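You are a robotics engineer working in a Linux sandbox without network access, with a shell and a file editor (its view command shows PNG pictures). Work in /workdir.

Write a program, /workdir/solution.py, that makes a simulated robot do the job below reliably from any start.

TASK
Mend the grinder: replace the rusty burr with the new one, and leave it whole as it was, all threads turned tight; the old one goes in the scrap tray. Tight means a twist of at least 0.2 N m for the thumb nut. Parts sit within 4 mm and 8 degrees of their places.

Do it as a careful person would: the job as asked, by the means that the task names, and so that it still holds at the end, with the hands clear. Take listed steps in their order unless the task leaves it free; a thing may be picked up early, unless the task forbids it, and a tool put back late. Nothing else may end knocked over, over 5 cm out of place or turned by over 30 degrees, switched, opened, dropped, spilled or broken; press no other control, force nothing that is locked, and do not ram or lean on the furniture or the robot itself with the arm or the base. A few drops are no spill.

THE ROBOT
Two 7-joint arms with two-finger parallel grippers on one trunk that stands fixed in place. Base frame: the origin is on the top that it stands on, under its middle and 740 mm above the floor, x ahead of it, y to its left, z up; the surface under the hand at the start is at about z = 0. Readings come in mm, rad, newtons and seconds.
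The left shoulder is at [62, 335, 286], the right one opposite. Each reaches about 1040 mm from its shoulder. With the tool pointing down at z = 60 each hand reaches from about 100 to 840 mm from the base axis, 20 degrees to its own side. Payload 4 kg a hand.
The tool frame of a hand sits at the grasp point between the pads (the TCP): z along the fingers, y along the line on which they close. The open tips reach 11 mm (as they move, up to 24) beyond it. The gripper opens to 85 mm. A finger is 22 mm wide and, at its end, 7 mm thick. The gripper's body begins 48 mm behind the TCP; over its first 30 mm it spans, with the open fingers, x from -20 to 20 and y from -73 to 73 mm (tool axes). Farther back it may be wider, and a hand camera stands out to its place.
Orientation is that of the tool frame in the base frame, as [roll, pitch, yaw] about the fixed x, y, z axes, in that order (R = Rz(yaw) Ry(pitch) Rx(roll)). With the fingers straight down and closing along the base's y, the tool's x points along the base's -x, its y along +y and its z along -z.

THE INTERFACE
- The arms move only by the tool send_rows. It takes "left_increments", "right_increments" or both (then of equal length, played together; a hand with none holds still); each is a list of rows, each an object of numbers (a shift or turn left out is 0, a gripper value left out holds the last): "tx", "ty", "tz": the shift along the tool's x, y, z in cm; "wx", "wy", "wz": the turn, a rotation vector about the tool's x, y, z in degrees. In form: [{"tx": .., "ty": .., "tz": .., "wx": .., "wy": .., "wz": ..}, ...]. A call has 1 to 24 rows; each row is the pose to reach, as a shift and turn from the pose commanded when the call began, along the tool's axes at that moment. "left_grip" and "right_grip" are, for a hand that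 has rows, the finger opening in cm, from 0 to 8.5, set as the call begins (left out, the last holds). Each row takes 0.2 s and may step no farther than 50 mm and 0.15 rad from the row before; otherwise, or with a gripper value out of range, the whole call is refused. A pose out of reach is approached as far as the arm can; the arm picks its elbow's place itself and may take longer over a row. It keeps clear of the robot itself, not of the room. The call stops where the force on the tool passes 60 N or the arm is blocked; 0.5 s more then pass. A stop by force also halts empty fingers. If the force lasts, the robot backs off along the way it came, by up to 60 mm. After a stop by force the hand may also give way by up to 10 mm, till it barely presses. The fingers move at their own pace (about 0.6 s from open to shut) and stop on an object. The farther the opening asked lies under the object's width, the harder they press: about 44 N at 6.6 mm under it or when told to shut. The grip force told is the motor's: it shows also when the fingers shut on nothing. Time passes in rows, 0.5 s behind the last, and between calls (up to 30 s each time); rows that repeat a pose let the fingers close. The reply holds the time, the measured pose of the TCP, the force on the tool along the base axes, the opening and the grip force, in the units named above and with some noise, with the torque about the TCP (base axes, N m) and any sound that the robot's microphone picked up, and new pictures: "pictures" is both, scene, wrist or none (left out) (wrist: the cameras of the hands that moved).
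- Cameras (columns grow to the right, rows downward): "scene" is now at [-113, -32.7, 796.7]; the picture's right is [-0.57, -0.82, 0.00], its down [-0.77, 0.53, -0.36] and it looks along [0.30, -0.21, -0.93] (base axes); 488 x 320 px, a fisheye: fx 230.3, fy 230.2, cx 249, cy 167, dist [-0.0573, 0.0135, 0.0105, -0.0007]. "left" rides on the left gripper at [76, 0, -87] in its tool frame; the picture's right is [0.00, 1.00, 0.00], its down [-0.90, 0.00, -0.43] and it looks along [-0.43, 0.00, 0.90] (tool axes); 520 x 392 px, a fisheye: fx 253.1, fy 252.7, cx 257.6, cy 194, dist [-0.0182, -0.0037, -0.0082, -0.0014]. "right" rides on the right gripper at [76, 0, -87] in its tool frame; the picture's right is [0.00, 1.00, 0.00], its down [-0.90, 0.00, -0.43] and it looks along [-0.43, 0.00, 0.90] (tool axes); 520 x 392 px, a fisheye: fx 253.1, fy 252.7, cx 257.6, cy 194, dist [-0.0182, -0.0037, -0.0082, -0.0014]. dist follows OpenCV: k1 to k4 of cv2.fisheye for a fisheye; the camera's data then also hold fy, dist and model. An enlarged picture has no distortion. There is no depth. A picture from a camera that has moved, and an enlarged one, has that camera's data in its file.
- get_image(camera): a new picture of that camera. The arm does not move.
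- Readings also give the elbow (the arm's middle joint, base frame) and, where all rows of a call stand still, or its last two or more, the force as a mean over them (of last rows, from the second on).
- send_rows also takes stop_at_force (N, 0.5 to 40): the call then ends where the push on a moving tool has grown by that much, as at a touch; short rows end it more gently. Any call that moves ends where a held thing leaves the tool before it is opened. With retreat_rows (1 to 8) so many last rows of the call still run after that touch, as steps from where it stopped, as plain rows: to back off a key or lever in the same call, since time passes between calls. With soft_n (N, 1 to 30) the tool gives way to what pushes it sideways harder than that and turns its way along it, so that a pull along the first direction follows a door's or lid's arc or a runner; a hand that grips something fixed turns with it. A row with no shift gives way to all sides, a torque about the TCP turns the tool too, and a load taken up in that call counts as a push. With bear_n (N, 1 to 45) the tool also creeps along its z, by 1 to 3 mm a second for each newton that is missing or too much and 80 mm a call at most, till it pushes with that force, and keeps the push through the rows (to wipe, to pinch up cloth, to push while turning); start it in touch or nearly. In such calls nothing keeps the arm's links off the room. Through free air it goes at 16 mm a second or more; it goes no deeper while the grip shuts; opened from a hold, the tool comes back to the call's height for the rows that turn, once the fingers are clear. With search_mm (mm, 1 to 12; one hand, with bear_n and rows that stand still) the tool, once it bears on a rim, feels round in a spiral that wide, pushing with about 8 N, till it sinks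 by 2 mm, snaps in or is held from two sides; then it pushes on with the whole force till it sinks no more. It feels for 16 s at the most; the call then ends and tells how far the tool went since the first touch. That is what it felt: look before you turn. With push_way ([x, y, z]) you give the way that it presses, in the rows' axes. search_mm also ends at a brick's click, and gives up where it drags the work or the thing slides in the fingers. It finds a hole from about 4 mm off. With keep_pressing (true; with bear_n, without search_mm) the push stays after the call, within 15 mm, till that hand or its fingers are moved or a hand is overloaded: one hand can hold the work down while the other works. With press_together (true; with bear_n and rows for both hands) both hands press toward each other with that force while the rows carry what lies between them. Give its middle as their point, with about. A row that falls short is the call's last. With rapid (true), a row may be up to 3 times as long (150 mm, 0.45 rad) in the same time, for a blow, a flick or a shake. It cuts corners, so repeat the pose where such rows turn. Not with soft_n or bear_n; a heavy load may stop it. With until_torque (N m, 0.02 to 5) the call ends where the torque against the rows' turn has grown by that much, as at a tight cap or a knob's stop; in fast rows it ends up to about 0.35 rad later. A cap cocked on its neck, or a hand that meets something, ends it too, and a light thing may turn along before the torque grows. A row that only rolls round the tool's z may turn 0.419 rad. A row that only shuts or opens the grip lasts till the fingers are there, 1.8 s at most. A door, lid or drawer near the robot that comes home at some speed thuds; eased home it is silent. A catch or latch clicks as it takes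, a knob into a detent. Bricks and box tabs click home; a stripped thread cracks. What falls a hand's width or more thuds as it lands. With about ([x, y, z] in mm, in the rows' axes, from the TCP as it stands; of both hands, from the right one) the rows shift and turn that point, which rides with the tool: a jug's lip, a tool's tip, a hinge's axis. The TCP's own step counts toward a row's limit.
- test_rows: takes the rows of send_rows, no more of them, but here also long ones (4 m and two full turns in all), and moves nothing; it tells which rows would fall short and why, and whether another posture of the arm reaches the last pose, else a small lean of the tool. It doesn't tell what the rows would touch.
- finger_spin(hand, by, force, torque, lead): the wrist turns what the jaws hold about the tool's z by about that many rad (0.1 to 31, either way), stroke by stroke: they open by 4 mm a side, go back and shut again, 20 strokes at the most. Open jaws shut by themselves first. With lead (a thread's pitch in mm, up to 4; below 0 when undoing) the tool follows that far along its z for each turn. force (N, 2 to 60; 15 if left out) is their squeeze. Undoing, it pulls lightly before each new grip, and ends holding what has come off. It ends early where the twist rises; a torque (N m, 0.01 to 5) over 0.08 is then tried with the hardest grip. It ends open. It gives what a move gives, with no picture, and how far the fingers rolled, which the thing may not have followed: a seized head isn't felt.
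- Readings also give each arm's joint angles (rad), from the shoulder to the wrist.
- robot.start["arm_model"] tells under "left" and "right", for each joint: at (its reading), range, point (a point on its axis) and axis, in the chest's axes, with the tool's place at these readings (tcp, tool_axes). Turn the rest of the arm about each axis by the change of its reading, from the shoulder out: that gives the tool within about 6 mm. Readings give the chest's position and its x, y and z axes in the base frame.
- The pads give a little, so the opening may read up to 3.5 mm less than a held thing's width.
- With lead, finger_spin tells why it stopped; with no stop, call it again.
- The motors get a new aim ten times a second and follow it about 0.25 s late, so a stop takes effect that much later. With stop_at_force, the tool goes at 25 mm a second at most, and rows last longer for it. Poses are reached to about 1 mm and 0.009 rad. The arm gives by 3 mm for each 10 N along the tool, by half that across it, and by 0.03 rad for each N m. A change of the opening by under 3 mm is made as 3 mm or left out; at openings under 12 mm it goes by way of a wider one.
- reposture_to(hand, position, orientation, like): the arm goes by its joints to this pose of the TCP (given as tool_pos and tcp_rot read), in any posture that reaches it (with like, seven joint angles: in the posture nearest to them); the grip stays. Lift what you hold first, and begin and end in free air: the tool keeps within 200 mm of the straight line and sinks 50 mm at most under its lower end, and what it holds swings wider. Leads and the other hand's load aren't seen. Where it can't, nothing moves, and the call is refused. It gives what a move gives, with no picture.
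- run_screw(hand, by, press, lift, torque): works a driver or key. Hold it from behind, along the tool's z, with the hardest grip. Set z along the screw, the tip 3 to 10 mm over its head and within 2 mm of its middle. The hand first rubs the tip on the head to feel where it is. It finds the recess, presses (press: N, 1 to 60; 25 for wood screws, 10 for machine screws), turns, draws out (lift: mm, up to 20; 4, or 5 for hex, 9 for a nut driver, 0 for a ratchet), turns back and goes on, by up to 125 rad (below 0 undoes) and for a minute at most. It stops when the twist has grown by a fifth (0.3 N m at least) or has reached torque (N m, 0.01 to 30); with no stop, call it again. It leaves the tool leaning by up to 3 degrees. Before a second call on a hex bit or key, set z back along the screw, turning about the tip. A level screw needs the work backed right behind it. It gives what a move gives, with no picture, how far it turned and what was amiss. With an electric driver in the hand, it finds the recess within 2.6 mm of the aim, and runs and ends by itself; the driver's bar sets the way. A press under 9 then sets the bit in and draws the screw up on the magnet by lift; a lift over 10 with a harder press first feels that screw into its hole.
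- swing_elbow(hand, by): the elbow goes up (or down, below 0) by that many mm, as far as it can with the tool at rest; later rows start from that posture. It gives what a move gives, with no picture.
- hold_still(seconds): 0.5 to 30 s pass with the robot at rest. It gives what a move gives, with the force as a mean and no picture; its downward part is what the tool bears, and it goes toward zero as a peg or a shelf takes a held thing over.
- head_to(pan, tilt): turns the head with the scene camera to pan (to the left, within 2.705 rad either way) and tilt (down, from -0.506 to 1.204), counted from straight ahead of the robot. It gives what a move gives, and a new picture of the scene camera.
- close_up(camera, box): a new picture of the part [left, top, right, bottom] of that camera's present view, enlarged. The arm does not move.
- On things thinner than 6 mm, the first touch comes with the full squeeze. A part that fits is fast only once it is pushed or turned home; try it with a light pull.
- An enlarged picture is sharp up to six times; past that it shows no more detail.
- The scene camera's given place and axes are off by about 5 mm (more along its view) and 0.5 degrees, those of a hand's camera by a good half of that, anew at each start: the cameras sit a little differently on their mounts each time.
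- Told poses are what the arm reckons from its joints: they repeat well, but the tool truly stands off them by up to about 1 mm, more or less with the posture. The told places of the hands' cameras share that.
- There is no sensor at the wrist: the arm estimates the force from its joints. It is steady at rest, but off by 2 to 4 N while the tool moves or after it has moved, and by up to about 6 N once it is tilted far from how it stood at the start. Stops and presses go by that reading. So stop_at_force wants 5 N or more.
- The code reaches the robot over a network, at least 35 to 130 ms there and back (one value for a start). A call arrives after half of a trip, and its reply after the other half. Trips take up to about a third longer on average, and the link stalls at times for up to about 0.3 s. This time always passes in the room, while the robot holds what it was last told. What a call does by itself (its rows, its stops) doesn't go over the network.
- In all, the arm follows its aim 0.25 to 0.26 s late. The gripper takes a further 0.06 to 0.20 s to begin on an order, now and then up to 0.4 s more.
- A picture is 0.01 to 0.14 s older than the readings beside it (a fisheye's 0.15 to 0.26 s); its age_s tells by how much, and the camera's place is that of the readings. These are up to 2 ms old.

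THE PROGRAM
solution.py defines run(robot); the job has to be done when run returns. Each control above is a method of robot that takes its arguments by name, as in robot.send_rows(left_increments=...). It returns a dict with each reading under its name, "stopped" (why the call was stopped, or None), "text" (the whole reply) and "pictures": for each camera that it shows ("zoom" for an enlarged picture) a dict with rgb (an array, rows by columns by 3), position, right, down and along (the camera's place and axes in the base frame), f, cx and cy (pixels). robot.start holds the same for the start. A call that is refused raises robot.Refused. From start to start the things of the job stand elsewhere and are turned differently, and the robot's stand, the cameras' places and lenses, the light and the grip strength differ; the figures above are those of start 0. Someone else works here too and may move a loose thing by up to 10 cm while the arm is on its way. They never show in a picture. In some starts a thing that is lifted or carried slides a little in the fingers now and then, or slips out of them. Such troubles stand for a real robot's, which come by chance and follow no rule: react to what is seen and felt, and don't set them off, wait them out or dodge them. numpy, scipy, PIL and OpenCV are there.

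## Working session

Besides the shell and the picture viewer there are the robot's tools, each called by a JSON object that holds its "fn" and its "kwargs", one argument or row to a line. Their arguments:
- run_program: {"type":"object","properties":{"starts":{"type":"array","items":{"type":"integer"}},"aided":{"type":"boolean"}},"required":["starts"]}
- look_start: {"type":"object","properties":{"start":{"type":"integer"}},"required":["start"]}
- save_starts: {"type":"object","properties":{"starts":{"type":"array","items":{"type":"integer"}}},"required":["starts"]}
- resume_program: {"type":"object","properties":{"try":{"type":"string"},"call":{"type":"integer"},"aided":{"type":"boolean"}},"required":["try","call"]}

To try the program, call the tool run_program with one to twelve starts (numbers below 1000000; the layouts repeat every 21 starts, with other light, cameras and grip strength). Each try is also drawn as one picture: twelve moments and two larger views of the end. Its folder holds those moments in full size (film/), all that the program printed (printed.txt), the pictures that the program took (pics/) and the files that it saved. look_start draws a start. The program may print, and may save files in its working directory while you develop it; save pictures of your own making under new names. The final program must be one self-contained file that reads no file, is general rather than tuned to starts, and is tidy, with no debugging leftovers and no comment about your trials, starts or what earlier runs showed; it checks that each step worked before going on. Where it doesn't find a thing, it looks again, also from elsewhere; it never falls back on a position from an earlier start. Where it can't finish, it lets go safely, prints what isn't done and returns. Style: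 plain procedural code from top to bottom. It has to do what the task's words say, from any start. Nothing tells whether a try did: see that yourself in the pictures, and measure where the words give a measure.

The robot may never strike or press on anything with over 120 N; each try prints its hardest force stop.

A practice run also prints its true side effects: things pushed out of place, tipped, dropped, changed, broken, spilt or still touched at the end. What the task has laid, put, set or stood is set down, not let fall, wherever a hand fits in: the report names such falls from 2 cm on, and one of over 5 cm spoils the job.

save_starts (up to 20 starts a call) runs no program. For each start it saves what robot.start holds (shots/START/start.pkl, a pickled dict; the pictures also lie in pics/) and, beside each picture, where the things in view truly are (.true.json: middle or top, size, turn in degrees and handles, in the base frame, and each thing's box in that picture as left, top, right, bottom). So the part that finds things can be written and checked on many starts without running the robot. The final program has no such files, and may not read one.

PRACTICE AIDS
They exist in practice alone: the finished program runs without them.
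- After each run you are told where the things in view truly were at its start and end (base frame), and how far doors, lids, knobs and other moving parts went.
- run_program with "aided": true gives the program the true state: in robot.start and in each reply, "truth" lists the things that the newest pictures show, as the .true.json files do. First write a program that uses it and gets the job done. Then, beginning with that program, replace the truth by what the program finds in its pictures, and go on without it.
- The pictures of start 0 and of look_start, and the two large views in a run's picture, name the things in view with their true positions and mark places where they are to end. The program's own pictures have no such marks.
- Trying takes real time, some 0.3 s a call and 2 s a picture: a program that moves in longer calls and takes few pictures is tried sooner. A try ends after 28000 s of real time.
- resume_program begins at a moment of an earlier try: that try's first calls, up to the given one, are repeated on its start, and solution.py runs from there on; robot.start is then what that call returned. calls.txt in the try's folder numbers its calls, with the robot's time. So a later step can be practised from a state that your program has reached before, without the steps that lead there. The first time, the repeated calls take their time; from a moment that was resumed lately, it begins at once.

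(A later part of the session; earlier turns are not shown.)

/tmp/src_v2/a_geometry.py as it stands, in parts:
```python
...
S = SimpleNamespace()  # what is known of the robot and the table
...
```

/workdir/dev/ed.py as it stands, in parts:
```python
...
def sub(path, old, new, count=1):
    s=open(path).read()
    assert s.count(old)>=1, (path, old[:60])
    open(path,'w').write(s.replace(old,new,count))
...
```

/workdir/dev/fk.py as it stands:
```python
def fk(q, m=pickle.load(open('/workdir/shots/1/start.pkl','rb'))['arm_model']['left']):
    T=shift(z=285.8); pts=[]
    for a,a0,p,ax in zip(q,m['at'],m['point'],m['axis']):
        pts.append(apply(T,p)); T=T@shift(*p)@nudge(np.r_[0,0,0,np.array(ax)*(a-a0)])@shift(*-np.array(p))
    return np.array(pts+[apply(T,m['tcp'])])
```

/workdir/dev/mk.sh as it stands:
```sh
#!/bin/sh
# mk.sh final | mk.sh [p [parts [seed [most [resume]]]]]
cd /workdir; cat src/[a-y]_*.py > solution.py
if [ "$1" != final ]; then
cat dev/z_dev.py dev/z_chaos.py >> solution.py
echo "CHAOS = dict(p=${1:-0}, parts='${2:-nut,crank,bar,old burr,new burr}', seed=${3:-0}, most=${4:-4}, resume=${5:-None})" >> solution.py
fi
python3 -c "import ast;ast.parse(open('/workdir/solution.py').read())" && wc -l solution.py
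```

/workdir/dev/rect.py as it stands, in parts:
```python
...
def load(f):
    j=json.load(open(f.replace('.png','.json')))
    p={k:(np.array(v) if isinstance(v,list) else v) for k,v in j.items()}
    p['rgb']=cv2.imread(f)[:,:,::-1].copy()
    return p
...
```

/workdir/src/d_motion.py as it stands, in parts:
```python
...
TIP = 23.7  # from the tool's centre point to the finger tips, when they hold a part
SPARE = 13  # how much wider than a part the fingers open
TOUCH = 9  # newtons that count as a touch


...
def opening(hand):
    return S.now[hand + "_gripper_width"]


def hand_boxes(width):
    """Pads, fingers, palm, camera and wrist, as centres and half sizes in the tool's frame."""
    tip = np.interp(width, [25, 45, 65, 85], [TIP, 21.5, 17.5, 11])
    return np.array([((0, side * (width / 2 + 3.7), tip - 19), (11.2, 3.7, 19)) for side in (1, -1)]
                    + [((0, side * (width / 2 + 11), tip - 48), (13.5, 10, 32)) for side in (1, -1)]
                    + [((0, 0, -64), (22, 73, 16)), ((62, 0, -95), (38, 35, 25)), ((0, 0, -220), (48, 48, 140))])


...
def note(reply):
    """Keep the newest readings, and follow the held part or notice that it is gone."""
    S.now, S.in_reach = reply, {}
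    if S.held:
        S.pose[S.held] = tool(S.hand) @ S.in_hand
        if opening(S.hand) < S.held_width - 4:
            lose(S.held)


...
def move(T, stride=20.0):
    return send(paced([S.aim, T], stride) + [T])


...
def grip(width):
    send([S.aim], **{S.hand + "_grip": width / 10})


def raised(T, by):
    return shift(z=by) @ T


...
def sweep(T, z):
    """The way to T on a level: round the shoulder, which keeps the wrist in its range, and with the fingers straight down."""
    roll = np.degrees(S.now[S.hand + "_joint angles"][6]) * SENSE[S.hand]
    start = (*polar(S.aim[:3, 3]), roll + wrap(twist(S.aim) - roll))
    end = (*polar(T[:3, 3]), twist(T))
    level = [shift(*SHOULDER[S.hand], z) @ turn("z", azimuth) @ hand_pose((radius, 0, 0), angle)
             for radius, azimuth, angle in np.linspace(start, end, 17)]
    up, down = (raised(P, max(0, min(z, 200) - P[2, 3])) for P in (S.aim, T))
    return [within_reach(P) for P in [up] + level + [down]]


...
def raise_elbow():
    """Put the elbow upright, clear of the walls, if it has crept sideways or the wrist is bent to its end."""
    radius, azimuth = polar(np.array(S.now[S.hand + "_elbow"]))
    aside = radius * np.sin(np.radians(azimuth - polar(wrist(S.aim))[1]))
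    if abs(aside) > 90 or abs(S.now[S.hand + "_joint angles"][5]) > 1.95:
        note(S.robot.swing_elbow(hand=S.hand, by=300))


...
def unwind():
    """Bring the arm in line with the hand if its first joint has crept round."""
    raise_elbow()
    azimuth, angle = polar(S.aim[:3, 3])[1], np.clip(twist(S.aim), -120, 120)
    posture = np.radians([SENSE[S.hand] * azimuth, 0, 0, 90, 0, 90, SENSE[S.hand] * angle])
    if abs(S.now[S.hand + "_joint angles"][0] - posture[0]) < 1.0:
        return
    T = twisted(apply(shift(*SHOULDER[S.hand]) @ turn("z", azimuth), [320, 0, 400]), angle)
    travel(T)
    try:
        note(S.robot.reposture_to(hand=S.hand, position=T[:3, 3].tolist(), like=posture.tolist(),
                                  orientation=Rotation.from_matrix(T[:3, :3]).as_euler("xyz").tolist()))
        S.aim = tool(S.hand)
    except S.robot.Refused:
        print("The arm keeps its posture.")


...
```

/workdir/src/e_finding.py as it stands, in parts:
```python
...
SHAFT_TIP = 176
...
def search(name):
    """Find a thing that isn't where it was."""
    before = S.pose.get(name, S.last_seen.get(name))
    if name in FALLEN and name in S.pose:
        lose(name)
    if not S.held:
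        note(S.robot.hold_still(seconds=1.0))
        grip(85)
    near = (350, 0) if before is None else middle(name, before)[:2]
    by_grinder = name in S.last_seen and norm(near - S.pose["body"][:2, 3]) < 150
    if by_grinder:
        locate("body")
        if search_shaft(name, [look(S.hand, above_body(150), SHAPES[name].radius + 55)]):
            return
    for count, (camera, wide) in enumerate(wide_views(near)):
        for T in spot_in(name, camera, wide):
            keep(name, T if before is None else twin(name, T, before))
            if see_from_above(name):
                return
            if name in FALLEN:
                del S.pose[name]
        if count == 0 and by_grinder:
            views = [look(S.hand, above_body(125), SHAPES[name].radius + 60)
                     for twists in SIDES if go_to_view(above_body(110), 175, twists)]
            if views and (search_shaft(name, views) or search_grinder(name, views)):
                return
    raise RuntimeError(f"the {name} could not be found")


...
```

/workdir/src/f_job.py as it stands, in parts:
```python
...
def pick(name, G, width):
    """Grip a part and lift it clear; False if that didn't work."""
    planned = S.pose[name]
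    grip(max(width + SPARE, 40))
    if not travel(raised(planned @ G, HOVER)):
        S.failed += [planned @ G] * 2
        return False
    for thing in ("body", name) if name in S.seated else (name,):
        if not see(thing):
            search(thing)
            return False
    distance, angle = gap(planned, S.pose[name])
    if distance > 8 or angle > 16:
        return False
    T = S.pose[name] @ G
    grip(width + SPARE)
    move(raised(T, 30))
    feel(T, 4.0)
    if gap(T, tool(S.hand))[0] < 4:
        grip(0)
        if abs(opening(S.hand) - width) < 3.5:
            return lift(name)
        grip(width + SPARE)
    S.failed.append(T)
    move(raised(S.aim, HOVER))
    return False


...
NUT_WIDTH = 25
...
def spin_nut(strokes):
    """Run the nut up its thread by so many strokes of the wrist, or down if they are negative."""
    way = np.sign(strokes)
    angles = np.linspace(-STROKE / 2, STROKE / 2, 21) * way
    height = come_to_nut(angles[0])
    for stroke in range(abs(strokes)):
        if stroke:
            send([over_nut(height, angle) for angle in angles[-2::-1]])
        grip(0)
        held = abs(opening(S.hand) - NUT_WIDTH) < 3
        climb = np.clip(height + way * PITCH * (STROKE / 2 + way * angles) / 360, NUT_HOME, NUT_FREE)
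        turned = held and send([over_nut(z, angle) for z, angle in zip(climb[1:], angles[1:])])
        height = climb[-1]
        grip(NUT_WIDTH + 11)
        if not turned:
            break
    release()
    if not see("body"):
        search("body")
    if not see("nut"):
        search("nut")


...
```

```bash
cd /workdir && cat dev/arm.py && python3 dev/arm.py runs/036_start66 300 430 | cut -c1-170 && grep -nE "plan|lose|repost|swing|FOUND" runs/036_start66/log.txt | cut -c1-170 | sed -n 8,60p
```

```text
exec(open('dev/lab.py').read()); exec(open('dev/fk.py').read())
def arm(run):
    A=pickle.load(open(f'runs/{run}/arm.pkl','rb')); table=records(run)[-1]['table']; out=[]
    for call,k,n,p,q,e,clock in A:
        w=fk(q)[5]; d=unit(w[:2]-SHOULDER['left']); r=np.array(e[:2])-SHOULDER['left']
        out.append((call,k,n,np.array(p),np.array(q),np.array(e),d[0]*r[1]-d[1]*r[0],d@r,-(table[:,:2]@e[:2]+table[:,2]).max(),np.arctan2(d[1],d[0]),clock))
    return out
if __name__=='__main__':
    run=sys.argv[1]; lo,hi=(int(sys.argv[2]),int(sys.argv[3])) if len(sys.argv)>2 else (0,9999)
    last=None
    for call,k,n,p,q,e,side,fwd,room,az,clock in arm(run):
        if lo<=call<=hi and (last is None or norm(q-last)>0.15 or k!='send_rows'): print(call,k[:6],n,p.round().astype(int),q.round(1),'side',round(side),'fwd',round(fwd),'room',round(room),'off',round(q[0]+az,1))
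        last=q
106: 365.2 #230    plan(crank,shaft) -> shaft w22 lean 0 twist -87 grip [1.0, 0.0, 25.2]
112: 382.4 #240      lose(crank) -> [268.0, 171.0, 198.0]
123: 408.6 #257    FOUND crank rel [122.0, 1.0, 13.0] [321.2, 200.7, 12.6] h-58 t85.3 [true d[0.4, -0.0, 1.7] h-63 t80]
124: 408.6 #259    plan(crank,shaft) -> table w24 lean 31 twist -117 grip [94.0, 19.0, 35.9]
125: 421.4 #262      swing [364.9, 198.0, 543.9] -> [257.9, 132.0, 600.0] None
131: 436.3 #270      lose(crank) -> [400.0, 273.0, 44.0]
138: 460.2 #283    FOUND crank rel [130.0, 32.0, 13.0] [349.1, 227.2, 10.2] h-96 t79.8 [true d[0.2, 0.4, 0.2] h-90 t80]
139: 460.2 #285    plan(crank,shaft) -> table w24 lean 10 twist 35 grip [83.0, 19.7, 30.0]
148: 490.9 #301        lose(crank) -> [421.0, 345.0, 9.0]
153: 508.1 #312      FOUND crank rel [228.0, 145.0, 13.0] [416.2, 344.1, 10.5] h-68 t77.7 [true d[-1.3, 0.1, -0.4] h-53 t80]
154: 508.1 #314    plan(crank,shaft) -> table w24 lean 18 twist 48 grip [83.0, 17.1, 39.8]
160: 528.5 #324      lose(crank) -> [420.0, 344.0, 53.0]
164: 540.7 #333    FOUND crank rel [202.0, 161.0, 13.0] [402.1, 361.0, 10.3] h-106 t80.8 [true d[-1.0, 0.4, -1.1] h-118 t80]
165: 540.7 #335    plan(crank,shaft) -> table w24 lean 6 twist -19 grip [83.0, -19.0, 35.1]
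170: 567.5 #346      swing [103.2, -4.2, 538.0] -> [191.9, 101.0, 613.1] None
175: 576.2 #353        lose(crank) -> [398.0, 329.0, 6.0]
177: 590.2 #362        swing [241.0, 465.1, 641.0] -> [215.2, 351.2, 676.9] None
179: 590.2 #363      FOUND crank rel [227.0, 143.0, 21.0] [398.3, 328.0, -0.0] h-51 t0.0 [true d[0.1, -0.4, -0.5] h-49 t0]
180: 590.2 #365    plan(crank,shaft) -> shaft w22 lean 0 twist -49 grip [1.0, 0.0, 25.2]
181: 596.2 #368      swing [285.1, 585.9, 532.0] -> [266.1, 532.0, 591.8] None
184: 596.2 #369        lose(crank) -> [398.0, 328.0, -0.0]
185: 600.2 #372        swing [266.1, 533.0, 591.7] -> [266.1, 533.0, 591.7] None
186: 601.2 #374        swing [266.1, 533.0, 591.7] -> [266.1, 533.0, 591.7] None
187: 607.4 #376        swing [208.0, 519.9, 630.9] -> [128.9, 386.1, 696.8] None
189: 615.4 #381        swing [294.9, 439.9, 617.0] -> [225.8, 314.9, 672.1] None
191: 615.4 #382      FOUND crank rel [221.0, 50.0, 21.0] [397.6, 238.7, -0.0] h-59 t0.0 [true d[0.4, -0.2, -0.5] h-57 t0]
193: 615.4 #384    plan(crank,shaft) -> shaft w22 lean 0 twist -43 grip [1.0, 0.0, 25.2]
194: 621.2 #387      swing [327.0, 490.1, 568.8] -> [304.1, 449.9, 606.9] None
199: 630.7 #395      swing [336.0, 463.0, 573.9] -> [314.0, 415.1, 610.0] None
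200: 635.6 #397      swing [412.1, 380.9, 510.1] -> [363.0, 418.0, 565.0] None
216: 649.9 #412      swing [404.0, 387.9, 520.9] -> [354.0, 423.0, 573.0] None
217: 650.8 #413      swing [354.0, 423.0, 573.0] -> [355.1, 423.1, 572.0] None
219: 654.1 #415      swing [381.0, 327.2, 558.8] -> [379.9, 328.0, 559.1] None
220: 667.8 #416      reposture [0.056, 0.876, -2.208, 1.566, -2.37, -2.046, 3.058] -> [0.482, 0.023, -0.44, 1.541, 0.005, 1.583, 1.066] None
221: 667.8 #418    plan(nut,shaft) -> shaft w25 lean 0 twist 10 grip [-0.0, 0.0, 26.7]Traceback (most recent call last):
  File "/workdir/dev/arm.py", line 11, in <module>
    for call,k,n,p,q,e,side,fwd,room,az,clock in arm(run):
                                                 ~~~^^^^^
  File "/workdir/dev/arm.py", line 3, in arm
    A=pickle.load(open(f'runs/{run}/arm.pkl','rb')); table=records(run)[-1]['table']; out=[]
                  ~~~~^^^^^^^^^^^^^^^^^^^^^^^^^^^^
FileNotFoundError: [Errno 2] No such file or directory: 'runs/runs/036_start66/arm.pkl'
```

```bash
cd /workdir && python3 dev/arm.py 036_start66 300 430 | cut -c1-170; sed -n 165,200p runs/036_start66/log.txt | cut -c1-260; cat dev/fk.py; python3 - <<'E'
import pickle
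s=pickle.load(open('/workdir/shots/0/start.pkl','rb'))
for j in s['arm_model']['left'] if isinstance(s['arm_model']['left'],list) else s['arm_model']['left'].items(): print(j)
E
```

```text
300 send_r 5 [454 267  98] [-0.   0.8 -0.   1.6 -0.3  1.2 -0.4] side 6 fwd 285 room 326 off -0.0
302 hold_s 0 [454 267  98] [-0.   0.8 -0.   1.6 -0.3  1.2 -0.4] side 6 fwd 285 room 326 off -0.0
305 send_r 15 [430 300 340] [ 0.   0.1 -0.   1.6  0.   1.4  0. ] side 3 fwd 59 room 257 off -0.0
311 send_r 9 [425 299 123] [ 0.   0.4 -0.   2.   0.   0.7 -0. ] side 8 fwd 163 room 307 off -0.0
316 send_r 11 [437 256  91] [ 0.7  0.5  0.4  2.2  0.3  0.4 -1.2] side -56 fwd 192 room 348 off 0.3
319 send_r 3 [437 257  61] [ 0.8  0.6  0.5  2.2  0.3  0.2 -1.3] side -79 fwd 223 room 360 off 0.3
324 send_r 11 [458 270  94] [-0.   0.7 -0.1  1.7 -0.2  1.1 -0.5] side 13 fwd 266 room 322 off -0.0
325 hold_s 0 [458 270  94] [-0.   0.7 -0.1  1.7 -0.2  1.1 -0.5] side 13 fwd 266 room 322 off -0.0
328 send_r 15 [434 302 340] [-0.   0.2 -0.1  1.6  0.   1.4  0. ] side 5 fwd 63 room 261 off -0.1
332 send_r 10 [399 316 123] [-0.   0.4 -0.1  2.1  0.   0.7 -0. ] side 10 fwd 145 room 291 off -0.1
337 send_r 7 [388 272  91] [ 0.1  0.5 -0.1  2.1  0.2  0.7  0.1] side 23 fwd 187 room 329 off -0.1
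340 send_r 3 [388 273  59] [ 0.2  0.5 -0.1  2.1  0.2  0.6  0.1] side 19 fwd 215 room 350 off -0.1
345 send_r 19 [445 262  91] [ 1.5  0.9  1.1  2.4  0.1 -0.1 -1.4] side -215 fwd 266 room 238 off 0.7
346 swing_ 0 [446 261  90] [ 1.1  0.7  0.4  2.4 -1.4 -0.5  0.1] side -78 fwd 256 room 328 off 0.3
349 send_r 4 [452 265  71] [ 0.6  0.5  0.2  2.3 -2.  -0.3  1. ] side -35 fwd 214 room 373 off 0.2
350 send_r 9 [453 266  54] [ 0.7  0.6  0.3  2.3 -1.9 -0.2  0.9] side -57 fwd 234 room 381 off 0.2
352 send_r 5 [453 265 114] [ 0.5  0.4  0.1  2.2 -2.2 -0.4  1.3] side -5 fwd 169 room 346 off 0.0
354 hold_s 0 [453 265 114] [ 0.5  0.4  0.1  2.2 -2.2 -0.4  1.3] side -4 fwd 170 room 347 off 0.0
357 send_r 15 [430 301 340] [-0.3  0.2 -0.5  1.6 -3.1 -1.4  3.1] side 28 fwd 61 room 246 off -0.4
361 send_r 8 [426 296 141] [-0.6  0.6 -1.   2.  -2.5 -0.9  2.5] side 148 fwd 165 room 181 off -0.7
362 swing_ 0 [426 296 141] [-0.1  0.4 -0.2  2.  -3.  -0.8  3. ] side 32 fwd 151 room 280 off -0.2
367 send_r 10 [399 327  85] [-0.8  1.  -1.4  2.1 -2.  -1.1  2.9] side 256 fwd 218 room 81 off -0.8
368 swing_ 0 [399 327  85] [-0.7  0.8 -1.1  2.1 -2.2 -0.9  3. ] side 201 fwd 200 room 126 off -0.8
370 hold_s 0 [399 327  85] [-0.7  0.8 -1.1  2.1 -2.2 -0.9  3. ] side 202 fwd 200 room 125 off -0.8
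372 swing_ 0 [399 327  85] [-0.7  0.8 -1.1  2.1 -2.2 -0.9  3. ] side 202 fwd 200 room 125 off -0.8
374 swing_ 0 [399 327  85] [-0.7  0.8 -1.1  2.1 -2.2 -0.9  3. ] side 202 fwd 200 room 125 off -0.8
375 send_r 16 [426 296 340] [-0.9  0.6 -1.7  1.6 -2.5 -1.6  2.5] side 200 fwd 125 room 119 off -1.0
376 swing_ 0 [425 296 340] [-0.6  0.2 -0.9  1.6 -3.  -1.4  3. ] side 58 fwd 61 room 219 off -0.7
380 send_r 11 [418 204 141] [-0.4  0.7 -1.1  2.  -2.4 -1.   2.4] side 179 fwd 182 room 223 off -0.8
381 swing_ 0 [418 204 141] [ 0.1  0.4 -0.3  2.  -3.  -0.8  3. ] side 38 fwd 161 room 318 off -0.2
386 send_r 9 [398 238  85] [-0.5  0.8 -1.2  2.1 -2.1 -1.   2.9] side 222 fwd 212 room 186 off -0.8
387 swing_ 0 [398 238  85] [-0.4  0.7 -1.   2.1 -2.3 -0.8  3. ] side 178 fwd 201 room 216 off -0.7
390 send_r 3 [398 237  55] [-0.4  0.8 -1.   2.1 -2.1 -0.8  2.9] side 200 fwd 227 room 214 off -0.7
391 send_r 8 [397 238  25] [-0.4  0.9 -1.   2.2 -2.  -0.8  2.8] side 197 fwd 248 room 228 off -0.7
393 send_r 8 [398 238  55] [-0.4  0.8 -1.   2.1 -2.1 -0.8  2.9] side 200 fwd 227 room 214 off -0.7
395 swing_ 0 [397 238  55] [-0.3  0.7 -0.8  2.1 -2.3 -0.7  3. ] side 148 fwd 219 room 252 off -0.6
396 send_r 15 [198 153 223] [-0.1  1.  -2.2  2.2 -2.3 -1.6  2.8] side 308 fwd 172 room 317 off -1.0
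397 swing_ 0 [198 153 224] [-0.2  0.9 -2.1  2.2 -2.4 -1.5  3. ] side 291 fwd 112 room 265 off -1.2
401 send_r 5 [198 152 204] [-0.1  1.  -2.1  2.3 -2.3 -1.5  2.9] side 307 fwd 161 room 306 off -1.1
407 send_r 5 [198 152 238] [-0.1  1.  -2.2  2.2 -2.4 -1.6  2.9] side 306 fwd 162 room 307 off -1.1
412 swing_ 0 [198 152 238] [-0.3  0.8 -2.1  2.2 -2.4 -1.5  3.1] side 287 fwd 103 room 258 off -1.2
413 swing_ 0 [197 152 238] [-0.3  0.8 -2.1  2.2 -2.4 -1.5  3.1] side 288 fwd 104 room 258 off -1.2
414 send_r 10 [246  85 398] [ 0.1  0.9 -2.2  1.6 -2.4 -2.   3.1] side 252 fwd 195 room 357 off -0.9
415 swing_ 0 [246  85 398] [ 0.1  0.9 -2.2  1.6 -2.4 -2.   3.1] side 252 fwd 194 room 356 off -0.9
416 repost 0 [252  78 400] [ 0.5  0.  -0.4  1.5  0.   1.6  1.1] side 4 fwd 7 room 205 off -0.4
420 send_r 22 [290  20  87] [ 0.7  0.5 -0.3  2.   0.3  0.6 -0.4] side 48 fwd 208 room 359 off -0.2
428 send_r 13 [200 153 225] [ 0.5 -0.1 -0.3  2.2 -0.   1.  -0.2] side -15 fwd -36 room 164 off -0.4
 540.7 #335    plan(crank,shaft) -> table w24 lean 6 twist -19 grip [83.0, -19.0, 35.1]
 547.6 #338      fit crank left[338] q=0.55 e=0.60 c=0.91 [403.2, 361.7, 9.1] h-101 t80.9 [true d[-0.3, 1.1, -2.9] h-118 t80]
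 558.4 #343      feel True aim [388.6, 272.9, 58.9] off [-0.34, 0.18, 0.12] F [-3.0, -0.9, -3.8]
 558.4 #343    pick(crank,24) -> True w=23.6
 558.4 #343    set_down(table)
 567.5 #346      swing [103.2, -4.2, 538.0] -> [191.9, 101.0, 613.1] None
 567.5 #347        fit crank left[347] held q=0.48 e=0.48 c=0.84 [405.5, 334.0, 37.8] h-55 t10.3 [true d[0.5, 2.0, -5.3] h-53 t8]
 567.5 #347      see_held() -> True in hand [-31.69, -82.7, 43.02] tilt 55.1
 572.2 #350      feel True aim [452.5, 265.2, 54.1] off [0.12, 0.29, -0.57] F [-1.2, -1.9, 1.1]
 576.2 #353      search(crank)
 576.2 #353        lose(crank) -> [398.0, 329.0, 6.0]
 582.8 #359        fit crank left[359] q=0.60 e=0.60 c=0.95 [398.9, 328.6, -0.0] h-50 t0.0 [true d[0.8, 0.2, -0.5] h-49 t0]
 590.2 #362        swing [241.0, 465.1, 641.0] -> [215.2, 351.2, 676.9] None
 590.2 #363        fit crank left[363] q=0.69 e=0.69 c=0.94 [398.3, 328.0, -0.0] h-51 t0.0 [true d[0.1, -0.4, -0.5] h-49 t0]
 590.2 #363      FOUND crank rel [227.0, 143.0, 21.0] [398.3, 328.0, -0.0] h-51 t0.0 [true d[0.1, -0.4, -0.5] h-49 t0]
 590.2 #365    plan(crank,shaft) -> shaft w22 lean 0 twist -49 grip [1.0, 0.0, 25.2]
 596.2 #368      swing [285.1, 585.9, 532.0] -> [266.1, 532.0, 591.8] None
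 596.2 #369      fit crank left[369] q=0.03 e=0.12 c=0.10 [375.1, 304.5, 0.0] h-67 t0.0 [true d[-27.4, 62.8, -0.5] h-57 t0]
 596.2 #369      search(crank)
 596.2 #369        lose(crank) -> [398.0, 328.0, -0.0]
 600.2 #372        swing [266.1, 533.0, 591.7] -> [266.1, 533.0, 591.7] None
 601.2 #374        swing [266.1, 533.0, 591.7] -> [266.1, 533.0, 591.7] None
 607.4 #376        swing [208.0, 519.9, 630.9] -> [128.9, 386.1, 696.8] None
 607.4 #378        fit crank left[378] q=0.74 e=0.74 c=0.92 [395.9, 239.7, -0.0] h-59 t0.0 [true d[-1.3, 0.7, -0.5] h-57 t0]
 615.4 #381        swing [294.9, 439.9, 617.0] -> [225.8, 314.9, 672.1] None
 615.4 #382        fit crank left[382] q=0.69 e=0.69 c=0.93 [397.6, 238.7, -0.0] h-59 t0.0 [true d[0.4, -0.2, -0.5] h-57 t0]
 615.4 #382      FOUND crank rel [221.0, 50.0, 21.0] [397.6, 238.7, -0.0] h-59 t0.0 [true d[0.4, -0.2, -0.5] h-57 t0]
 615.4 #382    pick(crank,22) -> False w=85.2
 615.4 #384    plan(crank,shaft) -> shaft w22 lean 0 twist -43 grip [1.0, 0.0, 25.2]
 621.2 #387      swing [327.0, 490.1, 568.8] -> [304.1, 449.9, 606.9] None
 621.2 #388      fit crank left[388] q=0.68 e=0.68 c=0.93 [396.6, 238.2, -0.0] h-59 t0.0 [true d[-0.5, -0.7, -0.5] h-57 t0]
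 629.1 #393      feel True aim [397.1, 237.3, 55.2] off [0.38, 0.97, 0.0] F [-1.2, -0.8, -2.1]
 629.1 #393    pick(crank,22) -> True w=22.0
 629.1 #393    insert()
 630.7 #395      swing [336.0, 463.0, 573.9] -> [314.0, 415.1, 610.0] None
 635.6 #397      swing [412.1, 380.9, 510.1] -> [363.0, 418.0, 565.0] None
def fk(q, m=pickle.load(open('/workdir/shots/1/start.pkl','rb'))['arm_model']['left']):
    T=shift(z=285.8); pts=[]
    for a,a0,p,ax in zip(q,m['at'],m['point'],m['axis']):
        pts.append(apply(T,p)); T=T@shift(*p)@nudge(np.r_[0,0,0,np.array(ax)*(a-a0)])@shift(*-np.array(p))
    return np.array(pts+[apply(T,m['tcp'])])
('at', [0.41312, 0.43197, 1.13987, 1.34722, -0.39043, 1.60047, -2.46493])
('range', [[-3.05433, 3.05433], [-2.19911, 2.19911], [-3.05433, 3.05433], [0.03491, 2.53073], [-3.05433, 3.05433], [-2.04204, 2.04204], [-3.05433, 3.05433]])
('point', [[60.0, 330.0, -128.3], [62.2, 334.9, 0.0], [145.4, 305.4, 191.1], [229.8, 265.5, 379.7], [396.0, 391.3, 383.7], [478.7, 457.5, 387.0], [479.0, 457.5, 219.6]])
('axis', [[0.0, 0.0, -1.0], [0.4015, 0.9159, 0.0], [0.3834, -0.1681, 0.9082], [-0.588, 0.7138, 0.3804], [0.7795, 0.6257, 0.0309], [-0.626, 0.7798, 0.0], [0.001, 0.0008, -1.0]])
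('slides', [False, False, False, False, False, False, False])
('tcp', [479.1, 457.6, 77.5])
('tool_axes', [[-1.0, 0.0003, -0.0009], [0.0003, 1.0, 0.0008], [0.001, 0.0008, -1.0]])
```

```bash
cd /workdir && cat dev/ed.py && python3 - <<'E'
exec(open('dev/ed.py').read())
sub(D,'''SPARE = 13  # how much wider than a part the fingers open
''','''SPARE = 13  # how much wider than a part the fingers open
SQUEEZE = 8  # and how much narrower they close: the full grip, yet clear of the shaft if the part slips out
''')
sub(D,'''    """Bring the arm in line with the hand if its first joint has crept round."""''','''    """Bring the arm in line with the hand if its first joint has crept round or its wrist has flipped over."""''')
sub(D,'''    if abs(S.now[S.hand + "_joint angles"][0] - posture[0]) < 1.0:
''','''    if abs(joint(1) - posture[0]) < 1.0 and joint(6) > 0:
''')
sub(D,'''def hand_boxes(width):''','''def joint(number):
    return S.now[S.hand + "_joint angles"][number - 1]


def hand_boxes(width):''')
sub(D,'''np.degrees(S.now[S.hand + "_joint angles"][6])''','''np.degrees(joint(7))''')
sub(D,'''abs(S.now[S.hand + "_joint angles"][5]) > 1.95''','''abs(joint(6)) > 1.95''')
sub(E_,'''        note(S.robot.hold_still(seconds=1.0))
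        grip(85)
''','''        grip(np.clip(opening(S.hand), 35, 85))
        move(raised(S.aim, max(0, SHAFT_TIP + TIP - S.aim[2, 3])))
        grip(85)
''')
sub(F,'''        grip(0)
        if abs(opening(S.hand) - width) < 3.5:''','''        grip(width - SQUEEZE)
        if abs(opening(S.hand) - width) < 3.5:''')
sub(F,'''        grip(0)
        held = abs''','''        grip(NUT_WIDTH - SQUEEZE)
        held = abs''')
E
grep -n "grip(" src/*.py; sed -i 's/_wrap(.pick., lambda r, \*a: f"{r} w={opening(S.hand)}", False)/_wrap("pick", lambda r, *a: f"{r} w={opening(S.hand)} N={S.now[\x27left_grasp_force\x27]}", False)/' dev/z_dev.py; grep -n '"pick"' dev/z_dev.py; dev/mk.sh
```

```text
D='/workdir/src/d_motion.py'; F='/workdir/src/f_job.py'; E_='/workdir/src/e_finding.py'; C='/workdir/src/c_vision.py'; B='/workdir/src/b_shapes.py'; A='/workdir/src/a_geometry.py'
def sub(path, old, new, count=1):
    s=open(path).read()
    assert s.count(old)>=1, (path, old[:60])
    open(path,'w').write(s.replace(old,new,count))
def between(path, start, end, new):
    s=open(path).read()
    i=s.index(start); j=s.index(end,i)
    open(path,'w').write(s[:i]+new+s[j:])
src/d_motion.py:126:def grip(width):
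src/e_finding.py:284:        grip(np.clip(opening(S.hand), 35, 85))
src/e_finding.py:286:        grip(85)
src/f_job.py:119:    grip(max(width + SPARE, 40))
src/f_job.py:131:    grip(width + SPARE)
src/f_job.py:135:        grip(width - SQUEEZE)
src/f_job.py:138:        grip(width + SPARE)
src/f_job.py:164:    grip(S.held_width + SPARE)
src/f_job.py:166:    grip(max(S.held_width + SPARE, 40))
src/f_job.py:323:        grip(NUT_WIDTH + SPARE + 4)
src/f_job.py:346:        grip(NUT_WIDTH - SQUEEZE)
src/f_job.py:351:        grip(NUT_WIDTH + 11)
60:_wrap("pick", lambda r, *a: f"{r} w={opening(S.hand)} N={S.now['left_grasp_force']}", False)
1625 solution.py
```

```bash
cd /workdir && sed -i 's/if opening(S.hand) < S.held_width - 4:/if opening(S.hand) < S.held_width - 3.5:/' src/d_motion.py && dev/mk.sh
```

```text
1625 solution.py
```

{"fn": "run_program", "kwargs": {
  "starts": [65,66,76,77,78,79,80,81,82,83,84,85],
  "aided": true
}}

```text
start 65: the program ran to its end; ended at 645 s after 381 calls; force stops 0; side effects: none; picture: runs/037_start65/film.png
truly, at the start (base frame, mm): coffee grinder middle [201.0, 109.0, 88.0], turned -85.0 degrees; new burr middle [356.0, 65.0, 24.0], turned 107.0 degrees; bridge bar middle [204.0, 109.0, 148.0], turned -85.0 degrees; grinder crank middle [208.0, 67.0, 174.0], turned -85.0 degrees; thumb nut middle [204.0, 109.0, 173.0], turned -85.0 degrees; rusty burr middle [204.0, 109.0, 118.0], turned -85.0 degrees; scrap top [352.0, -128.0, 4.0], turned -176.0 degrees; scrap tray middle [352.0, -128.0, 13.0], turned -176.0 degrees; leaflet middle [623.0, 19.0, 133.0], turned -80.0 degrees
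truly, at the end (base frame, mm): coffee grinder middle [201.0, 109.0, 88.0], turned -85.0 degrees; new burr middle [205.0, 109.0, 118.0], turned 98.0 degrees; bridge bar middle [204.0, 110.0, 148.0], turned -85.0 degrees; grinder crank middle [207.0, 67.0, 173.0], turned -86.0 degrees; thumb nut middle [204.0, 109.0, 173.0], turned 167.0 degrees; rusty burr middle [354.0, -128.0, 28.0], turned -80.0 degrees; scrap top [352.0, -128.0, 4.0], turned -176.0 degrees
Done: the new burr is in, the nut is tight and the rusty burr is in the tray.

start 66: the program ran to its end; ended at 607 s after 342 calls; force stops 0; side effects: none; picture: runs/037_start66/film.png
truly, at the start (base frame, mm): coffee grinder middle [195.0, 154.0, 88.0], turned -113.0 degrees; new burr middle [373.0, 70.0, 24.0], turned -101.0 degrees; bridge bar middle [198.0, 153.0, 148.0], turned -113.0 degrees; grinder crank middle [181.0, 114.0, 174.0], turned -113.0 degrees; thumb nut middle [198.0, 153.0, 173.0], turned -113.0 degrees; rusty burr middle [198.0, 153.0, 118.0], turned -113.0 degrees; scrap top [230.0, -113.0, 4.0], turned 155.0 degrees; leaflet middle [602.0, -153.0, 133.0], turned -81.0 degrees; scrap tray middle [230.0, -113.0, 13.0], turned 155.0 degrees
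truly, at the end (base frame, mm): coffee grinder middle [194.0, 155.0, 88.0], turned -113.0 degrees; new burr middle [198.0, 153.0, 118.0], turned -109.0 degrees; bridge bar middle [197.0, 153.0, 148.0], turned -113.0 degrees; grinder crank middle [180.0, 115.0, 173.0], turned -114.0 degrees; thumb nut middle [198.0, 153.0, 173.0], turned 110.0 degrees; rusty burr middle [231.0, -115.0, 28.0], turned -116.0 degrees; scrap top [230.0, -113.0, 4.0], turned 155.0 degrees
Done: the new burr is in, the nut is tight and the rusty burr is in the tray.

start 76: the program ran to its end; ended at 577 s after 345 calls; force stops 0; side effects: none; picture: runs/037_start76/film.png
truly, at the start (base frame, mm): coffee grinder middle [400.0, 56.0, 88.0], turned -91.0 degrees; new burr middle [280.0, 179.0, 24.0], turned 151.0 degrees; bridge bar middle [404.0, 56.0, 148.0], turned -91.0 degrees; grinder crank middle [403.0, 14.0, 174.0], turned -91.0 degrees; thumb nut middle [404.0, 56.0, 173.0], turned -91.0 degrees; rusty burr middle [404.0, 56.0, 118.0], turned -91.0 degrees; scrap top [211.0, -22.0, 4.0], turned 143.0 degrees; leaflet middle [648.0, -77.0, 133.0], turned -77.0 degrees; scrap tray middle [211.0, -22.0, 13.0], turned 143.0 degrees
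truly, at the end (base frame, mm): coffee grinder middle [400.0, 56.0, 88.0], turned -91.0 degrees; new burr middle [404.0, 56.0, 118.0], turned 166.0 degrees; bridge bar middle [404.0, 56.0, 148.0], turned -91.0 degrees; grinder crank middle [403.0, 14.0, 173.0], turned -91.0 degrees; thumb nut middle [404.0, 56.0, 173.0], turned 132.0 degrees; rusty burr middle [212.0, -22.0, 28.0], turned -116.0 degrees; scrap top [211.0, -22.0, 4.0], turned 143.0 degrees
Done: the new burr is in, the nut is tight and the rusty burr is in the tray.

start 77: the program ran to its end; ended at 637 s after 381 calls; force stops 0; side effects: none; picture: runs/037_start77/film.png
truly, at the start (base frame, mm): coffee grinder middle [260.0, 199.0, 88.0], turned -88.0 degrees; new burr middle [291.0, 1.0, 24.0], turned 91.0 degrees; bridge bar middle [263.0, 199.0, 148.0], turned -88.0 degrees; grinder crank middle [264.0, 157.0, 174.0], turned -88.0 degrees; thumb nut middle [263.0, 199.0, 173.0], turned -88.0 degrees; rusty burr middle [263.0, 199.0, 118.0], turned -88.0 degrees; scrap top [215.0, -239.0, 4.0], turned -84.0 degrees; leaflet middle [544.0, -118.0, 133.0], turned -105.0 degrees
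truly, at the end (base frame, mm): coffee grinder middle [259.0, 200.0, 88.0], turned -87.0 degrees; new burr middle [263.0, 201.0, 118.0], turned 140.0 degrees; bridge bar middle [263.0, 201.0, 148.0], turned -87.0 degrees; grinder crank middle [265.0, 158.0, 173.0], turned -86.0 degrees; thumb nut middle [262.0, 200.0, 173.0], turned -163.0 degrees; rusty burr middle [214.0, -240.0, 28.0], turned -116.0 degrees; scrap top [215.0, -239.0, 4.0], turned -84.0 degrees; scrap tray middle [215.0, -239.0, 13.0], turned -84.0 degrees; leaflet middle [544.0, -118.0, 133.0], turned -105.0 degrees
Done: the new burr is in, the nut is tight and the rusty burr is in the tray.

start 78: the program ran to its end; ended at 648 s after 381 calls; force stops 0; side effects: none; picture: runs/037_start78/film.png
truly, at the start (base frame, mm): coffee grinder middle [308.0, 233.0, 88.0], turned -90.0 degrees; new burr middle [285.0, 89.0, 24.0], turned 80.0 degrees; bridge bar middle [312.0, 233.0, 148.0], turned -90.0 degrees; grinder crank middle [311.0, 191.0, 174.0], turned -90.0 degrees; thumb nut middle [312.0, 233.0, 173.0], turned -90.0 degrees; rusty burr middle [312.0, 233.0, 118.0], turned -90.0 degrees; scrap top [267.0, -51.0, 4.0], turned -128.0 degrees; leaflet middle [547.0, -73.0, 133.0], turned -89.0 degrees; scrap tray middle [267.0, -51.0, 13.0], turned -128.0 degrees
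truly, at the end (base frame, mm): coffee grinder middle [308.0, 234.0, 88.0], turned -90.0 degrees; new burr middle [311.0, 234.0, 118.0], turned 103.0 degrees; bridge bar middle [310.0, 234.0, 148.0], turned -90.0 degrees; grinder crank middle [310.0, 192.0, 173.0], turned -91.0 degrees; thumb nut middle [311.0, 234.0, 173.0], turned 171.0 degrees; rusty burr middle [265.0, -51.0, 28.0], turned -137.0 degrees; scrap top [267.0, -51.0, 4.0], turned -128.0 degrees
Done: the new burr is in, the nut is tight and the rusty burr is in the tray.

start 79: the program ran to its end; ended at 625 s after 361 calls; force stops 0; side effects: none; picture: runs/037_start79/film.png
truly, at the start (base frame, mm): coffee grinder middle [240.0, -56.0, 88.0], turned -154.0 degrees; new burr middle [367.0, 112.0, 24.0], turned -140.0 degrees; bridge bar middle [241.0, -59.0, 148.0], turned -154.0 degrees; grinder crank middle [203.0, -77.0, 174.0], turned -154.0 degrees; thumb nut middle [241.0, -59.0, 173.0], turned -154.0 degrees; rusty burr middle [241.0, -59.0, 118.0], turned -154.0 degrees; scrap top [209.0, -249.0, 4.0], turned -98.0 degrees; leaflet middle [504.0, -237.0, 133.0], turned -96.0 degrees; scrap tray middle [209.0, -249.0, 13.0], turned -98.0 degrees
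truly, at the end (base frame, mm): coffee grinder middle [240.0, -56.0, 88.0], turned -154.0 degrees; new burr middle [241.0, -60.0, 118.0], turned -162.0 degrees; bridge bar middle [241.0, -59.0, 148.0], turned -154.0 degrees; grinder crank middle [203.0, -77.0, 173.0], turned -154.0 degrees; thumb nut middle [241.0, -59.0, 173.0], turned 37.0 degrees; rusty burr middle [210.0, -250.0, 28.0], turned -142.0 degrees; scrap top [209.0, -249.0, 4.0], turned -98.0 degrees; leaflet middle [504.0, -237.0, 133.0], turned -96.0 degrees; scrap tray middle [209.0, -249.0, 13.0], turned -98.0 degrees
Done: the new burr is in, the nut is tight and the rusty burr is in the tray.

start 80: the program ran to its end; ended at 570 s after 341 calls; force stops 0; side effects: none; picture: runs/037_start80/film.png
truly, at the start (base frame, mm): coffee grinder middle [333.0, 186.0, 88.0], turned -102.0 degrees; new burr middle [227.0, -19.0, 24.0], turned -6.0 degrees; bridge bar middle [337.0, 185.0, 148.0], turned -102.0 degrees; grinder crank middle [328.0, 144.0, 174.0], turned -102.0 degrees; thumb nut middle [337.0, 185.0, 173.0], turned -102.0 degrees; rusty burr middle [337.0, 185.0, 118.0], turned -102.0 degrees; scrap top [405.0, -152.0, 4.0], turned 55.0 degrees; leaflet middle [663.0, -73.0, 133.0], turned -80.0 degrees; scrap tray middle [405.0, -152.0, 13.0], turned 55.0 degrees
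truly, at the end (base frame, mm): coffee grinder middle [333.0, 187.0, 88.0], turned -102.0 degrees; new burr middle [336.0, 187.0, 118.0], turned 40.0 degrees; bridge bar middle [336.0, 186.0, 148.0], turned -102.0 degrees; grinder crank middle [327.0, 145.0, 173.0], turned -103.0 degrees; thumb nut middle [336.0, 186.0, 173.0], turned 149.0 degrees; rusty burr middle [404.0, -153.0, 28.0], turned -121.0 degrees; scrap top [405.0, -152.0, 4.0], turned 55.0 degrees
Done: the new burr is in, the nut is tight and the rusty burr is in the tray.

start 81: the program ran to its end; ended at 673 s after 409 calls; force stops 0; side effects: none; picture: runs/037_start81/film.png
truly, at the start (base frame, mm): coffee grinder middle [393.0, 86.0, 88.0], turned -106.0 degrees; new burr middle [124.0, -92.0, 24.0], turned 171.0 degrees; bridge bar middle [397.0, 85.0, 148.0], turned -106.0 degrees; grinder crank middle [385.0, 45.0, 174.0], turned -106.0 degrees; thumb nut middle [397.0, 85.0, 173.0], turned -106.0 degrees; rusty burr middle [397.0, 85.0, 118.0], turned -106.0 degrees; scrap top [404.0, -103.0, 4.0], turned 177.0 degrees; scrap tray middle [404.0, -103.0, 13.0], turned 177.0 degrees; leaflet middle [682.0, -91.0, 133.0], turned -95.0 degrees
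truly, at the end (base frame, mm): coffee grinder middle [394.0, 86.0, 88.0], turned -106.0 degrees; new burr middle [397.0, 85.0, 118.0], turned -152.0 degrees; bridge bar middle [398.0, 85.0, 148.0], turned -106.0 degrees; grinder crank middle [385.0, 45.0, 173.0], turned -106.0 degrees; thumb nut middle [397.0, 85.0, 173.0], turned 113.0 degrees; rusty burr middle [404.0, -103.0, 28.0], turned -129.0 degrees; scrap top [404.0, -103.0, 4.0], turned 177.0 degrees
Done: the new burr is in, the nut is tight and the rusty burr is in the tray.

start 82: the program ran to its end; ended at 597 s after 352 calls; force stops 0; side effects: none; picture: runs/037_start82/film.png
truly, at the start (base frame, mm): coffee grinder middle [363.0, 117.0, 88.0], turned -138.0 degrees; new burr middle [194.0, -154.0, 24.0], turned 94.0 degrees; bridge bar middle [365.0, 114.0, 148.0], turned -138.0 degrees; grinder crank middle [334.0, 86.0, 174.0], turned -138.0 degrees; thumb nut middle [365.0, 114.0, 173.0], turned -138.0 degrees; rusty burr middle [365.0, 114.0, 118.0], turned -138.0 degrees; scrap top [370.0, -128.0, 4.0], turned 78.0 degrees; scrap tray middle [370.0, -128.0, 13.0], turned 78.0 degrees; leaflet middle [605.0, -158.0, 133.0], turned -99.0 degrees
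truly, at the end (base frame, mm): coffee grinder middle [363.0, 117.0, 88.0], turned -138.0 degrees; new burr middle [366.0, 115.0, 118.0], turned 139.0 degrees; bridge bar middle [365.0, 115.0, 148.0], turned -138.0 degrees; grinder crank middle [334.0, 87.0, 173.0], turned -138.0 degrees; thumb nut middle [365.0, 115.0, 173.0], turned 111.0 degrees; rusty burr middle [370.0, -129.0, 28.0], turned -168.0 degrees; scrap top [370.0, -128.0, 4.0], turned 78.0 degrees
Done: the new burr is in, the nut is tight and the rusty burr is in the tray.

start 83: the program ran to its end; ended at 579 s after 339 calls; force stops 0; side effects: none; picture: runs/037_start83/film.png
truly, at the start (base frame, mm): coffee grinder middle [359.0, 196.0, 88.0], turned -119.0 degrees; new burr middle [336.0, -127.0, 24.0], turned 54.0 degrees; bridge bar middle [362.0, 194.0, 148.0], turned -119.0 degrees; grinder crank middle [342.0, 158.0, 174.0], turned -119.0 degrees; thumb nut middle [362.0, 194.0, 173.0], turned -119.0 degrees; rusty burr middle [362.0, 194.0, 118.0], turned -119.0 degrees; scrap top [215.0, -204.0, 4.0], turned 1.0 degrees; leaflet middle [647.0, -198.0, 133.0], turned -93.0 degrees; scrap tray middle [215.0, -204.0, 13.0], turned 1.0 degrees
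truly, at the end (base frame, mm): coffee grinder middle [359.0, 196.0, 88.0], turned -119.0 degrees; new burr middle [362.0, 195.0, 118.0], turned 79.0 degrees; bridge bar middle [361.0, 195.0, 148.0], turned -119.0 degrees; grinder crank middle [341.0, 158.0, 173.0], turned -119.0 degrees; thumb nut middle [362.0, 195.0, 173.0], turned 134.0 degrees; rusty burr middle [215.0, -206.0, 28.0], turned 174.0 degrees; scrap top [215.0, -204.0, 4.0], turned 1.0 degrees
Done: the new burr is in, the nut is tight and the rusty burr is in the tray.

start 84: the program ran to its end; ended at 626 s after 388 calls; force stops 0; side effects: none; picture: runs/037_start84/film.png
truly, at the start (base frame, mm): coffee grinder middle [257.0, 125.0, 88.0], turned -97.0 degrees; new burr middle [398.0, 189.0, 24.0], turned 90.0 degrees; bridge bar middle [260.0, 124.0, 148.0], turned -97.0 degrees; grinder crank middle [255.0, 83.0, 174.0], turned -97.0 degrees; thumb nut middle [260.0, 124.0, 173.0], turned -97.0 degrees; rusty burr middle [260.0, 124.0, 118.0], turned -97.0 degrees; scrap top [319.0, -162.0, 4.0], turned -68.0 degrees; leaflet middle [572.0, -44.0, 133.0], turned -82.0 degrees; scrap tray middle [319.0, -162.0, 13.0], turned -68.0 degrees
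truly, at the end (base frame, mm): coffee grinder middle [257.0, 125.0, 88.0], turned -98.0 degrees; new burr middle [261.0, 124.0, 118.0], turned 61.0 degrees; bridge bar middle [261.0, 124.0, 148.0], turned -98.0 degrees; grinder crank middle [255.0, 83.0, 173.0], turned -97.0 degrees; thumb nut middle [260.0, 124.0, 173.0], turned 157.0 degrees; rusty burr middle [322.0, -162.0, 28.0], turned -108.0 degrees; scrap top [319.0, -162.0, 4.0], turned -68.0 degrees; scrap tray middle [319.0, -162.0, 13.0], turned -68.0 degrees
Done: the new burr is in, the nut is tight and the rusty burr is in the tray.

start 85: the program ran to its end; ended at 102 s after 94 calls; force stops 1, the hardest at 65 N; side effects: none; picture: runs/037_start85/film.png
truly, at the start (base frame, mm): coffee grinder middle [293.0, -6.0, 88.0], turned 57.0 degrees; new burr middle [404.0, -174.0, 24.0], turned 126.0 degrees; bridge bar middle [290.0, -4.0, 148.0], turned 57.0 degrees; grinder crank middle [313.0, 31.0, 174.0], turned 57.0 degrees; thumb nut middle [290.0, -4.0, 173.0], turned 57.0 degrees; rusty burr middle [290.0, -4.0, 118.0], turned 57.0 degrees; scrap top [552.0, 92.0, 4.0], turned 11.0 degrees; leaflet middle [575.0, 270.0, 133.0], turned -1.0 degrees; scrap tray middle [552.0, 92.0, 13.0], turned 11.0 degrees
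truly, at the end (base frame, mm): coffee grinder middle [293.0, -6.0, 88.0], turned 57.0 degrees; new burr middle [404.0, -174.0, 24.0], turned 126.0 degrees; bridge bar middle [290.0, -4.0, 148.0], turned 57.0 degrees; grinder crank middle [313.0, 31.0, 174.0], turned 57.0 degrees; thumb nut middle [290.0, -4.0, 173.0], turned 57.0 degrees; rusty burr middle [290.0, -4.0, 118.0], turned 57.0 degrees; scrap top [552.0, 92.0, 4.0], turned 11.0 degrees; leaflet middle [575.0, 270.0, 133.0], turned -1.0 degrees
The grinder is not mended: the tray could not be found.
```

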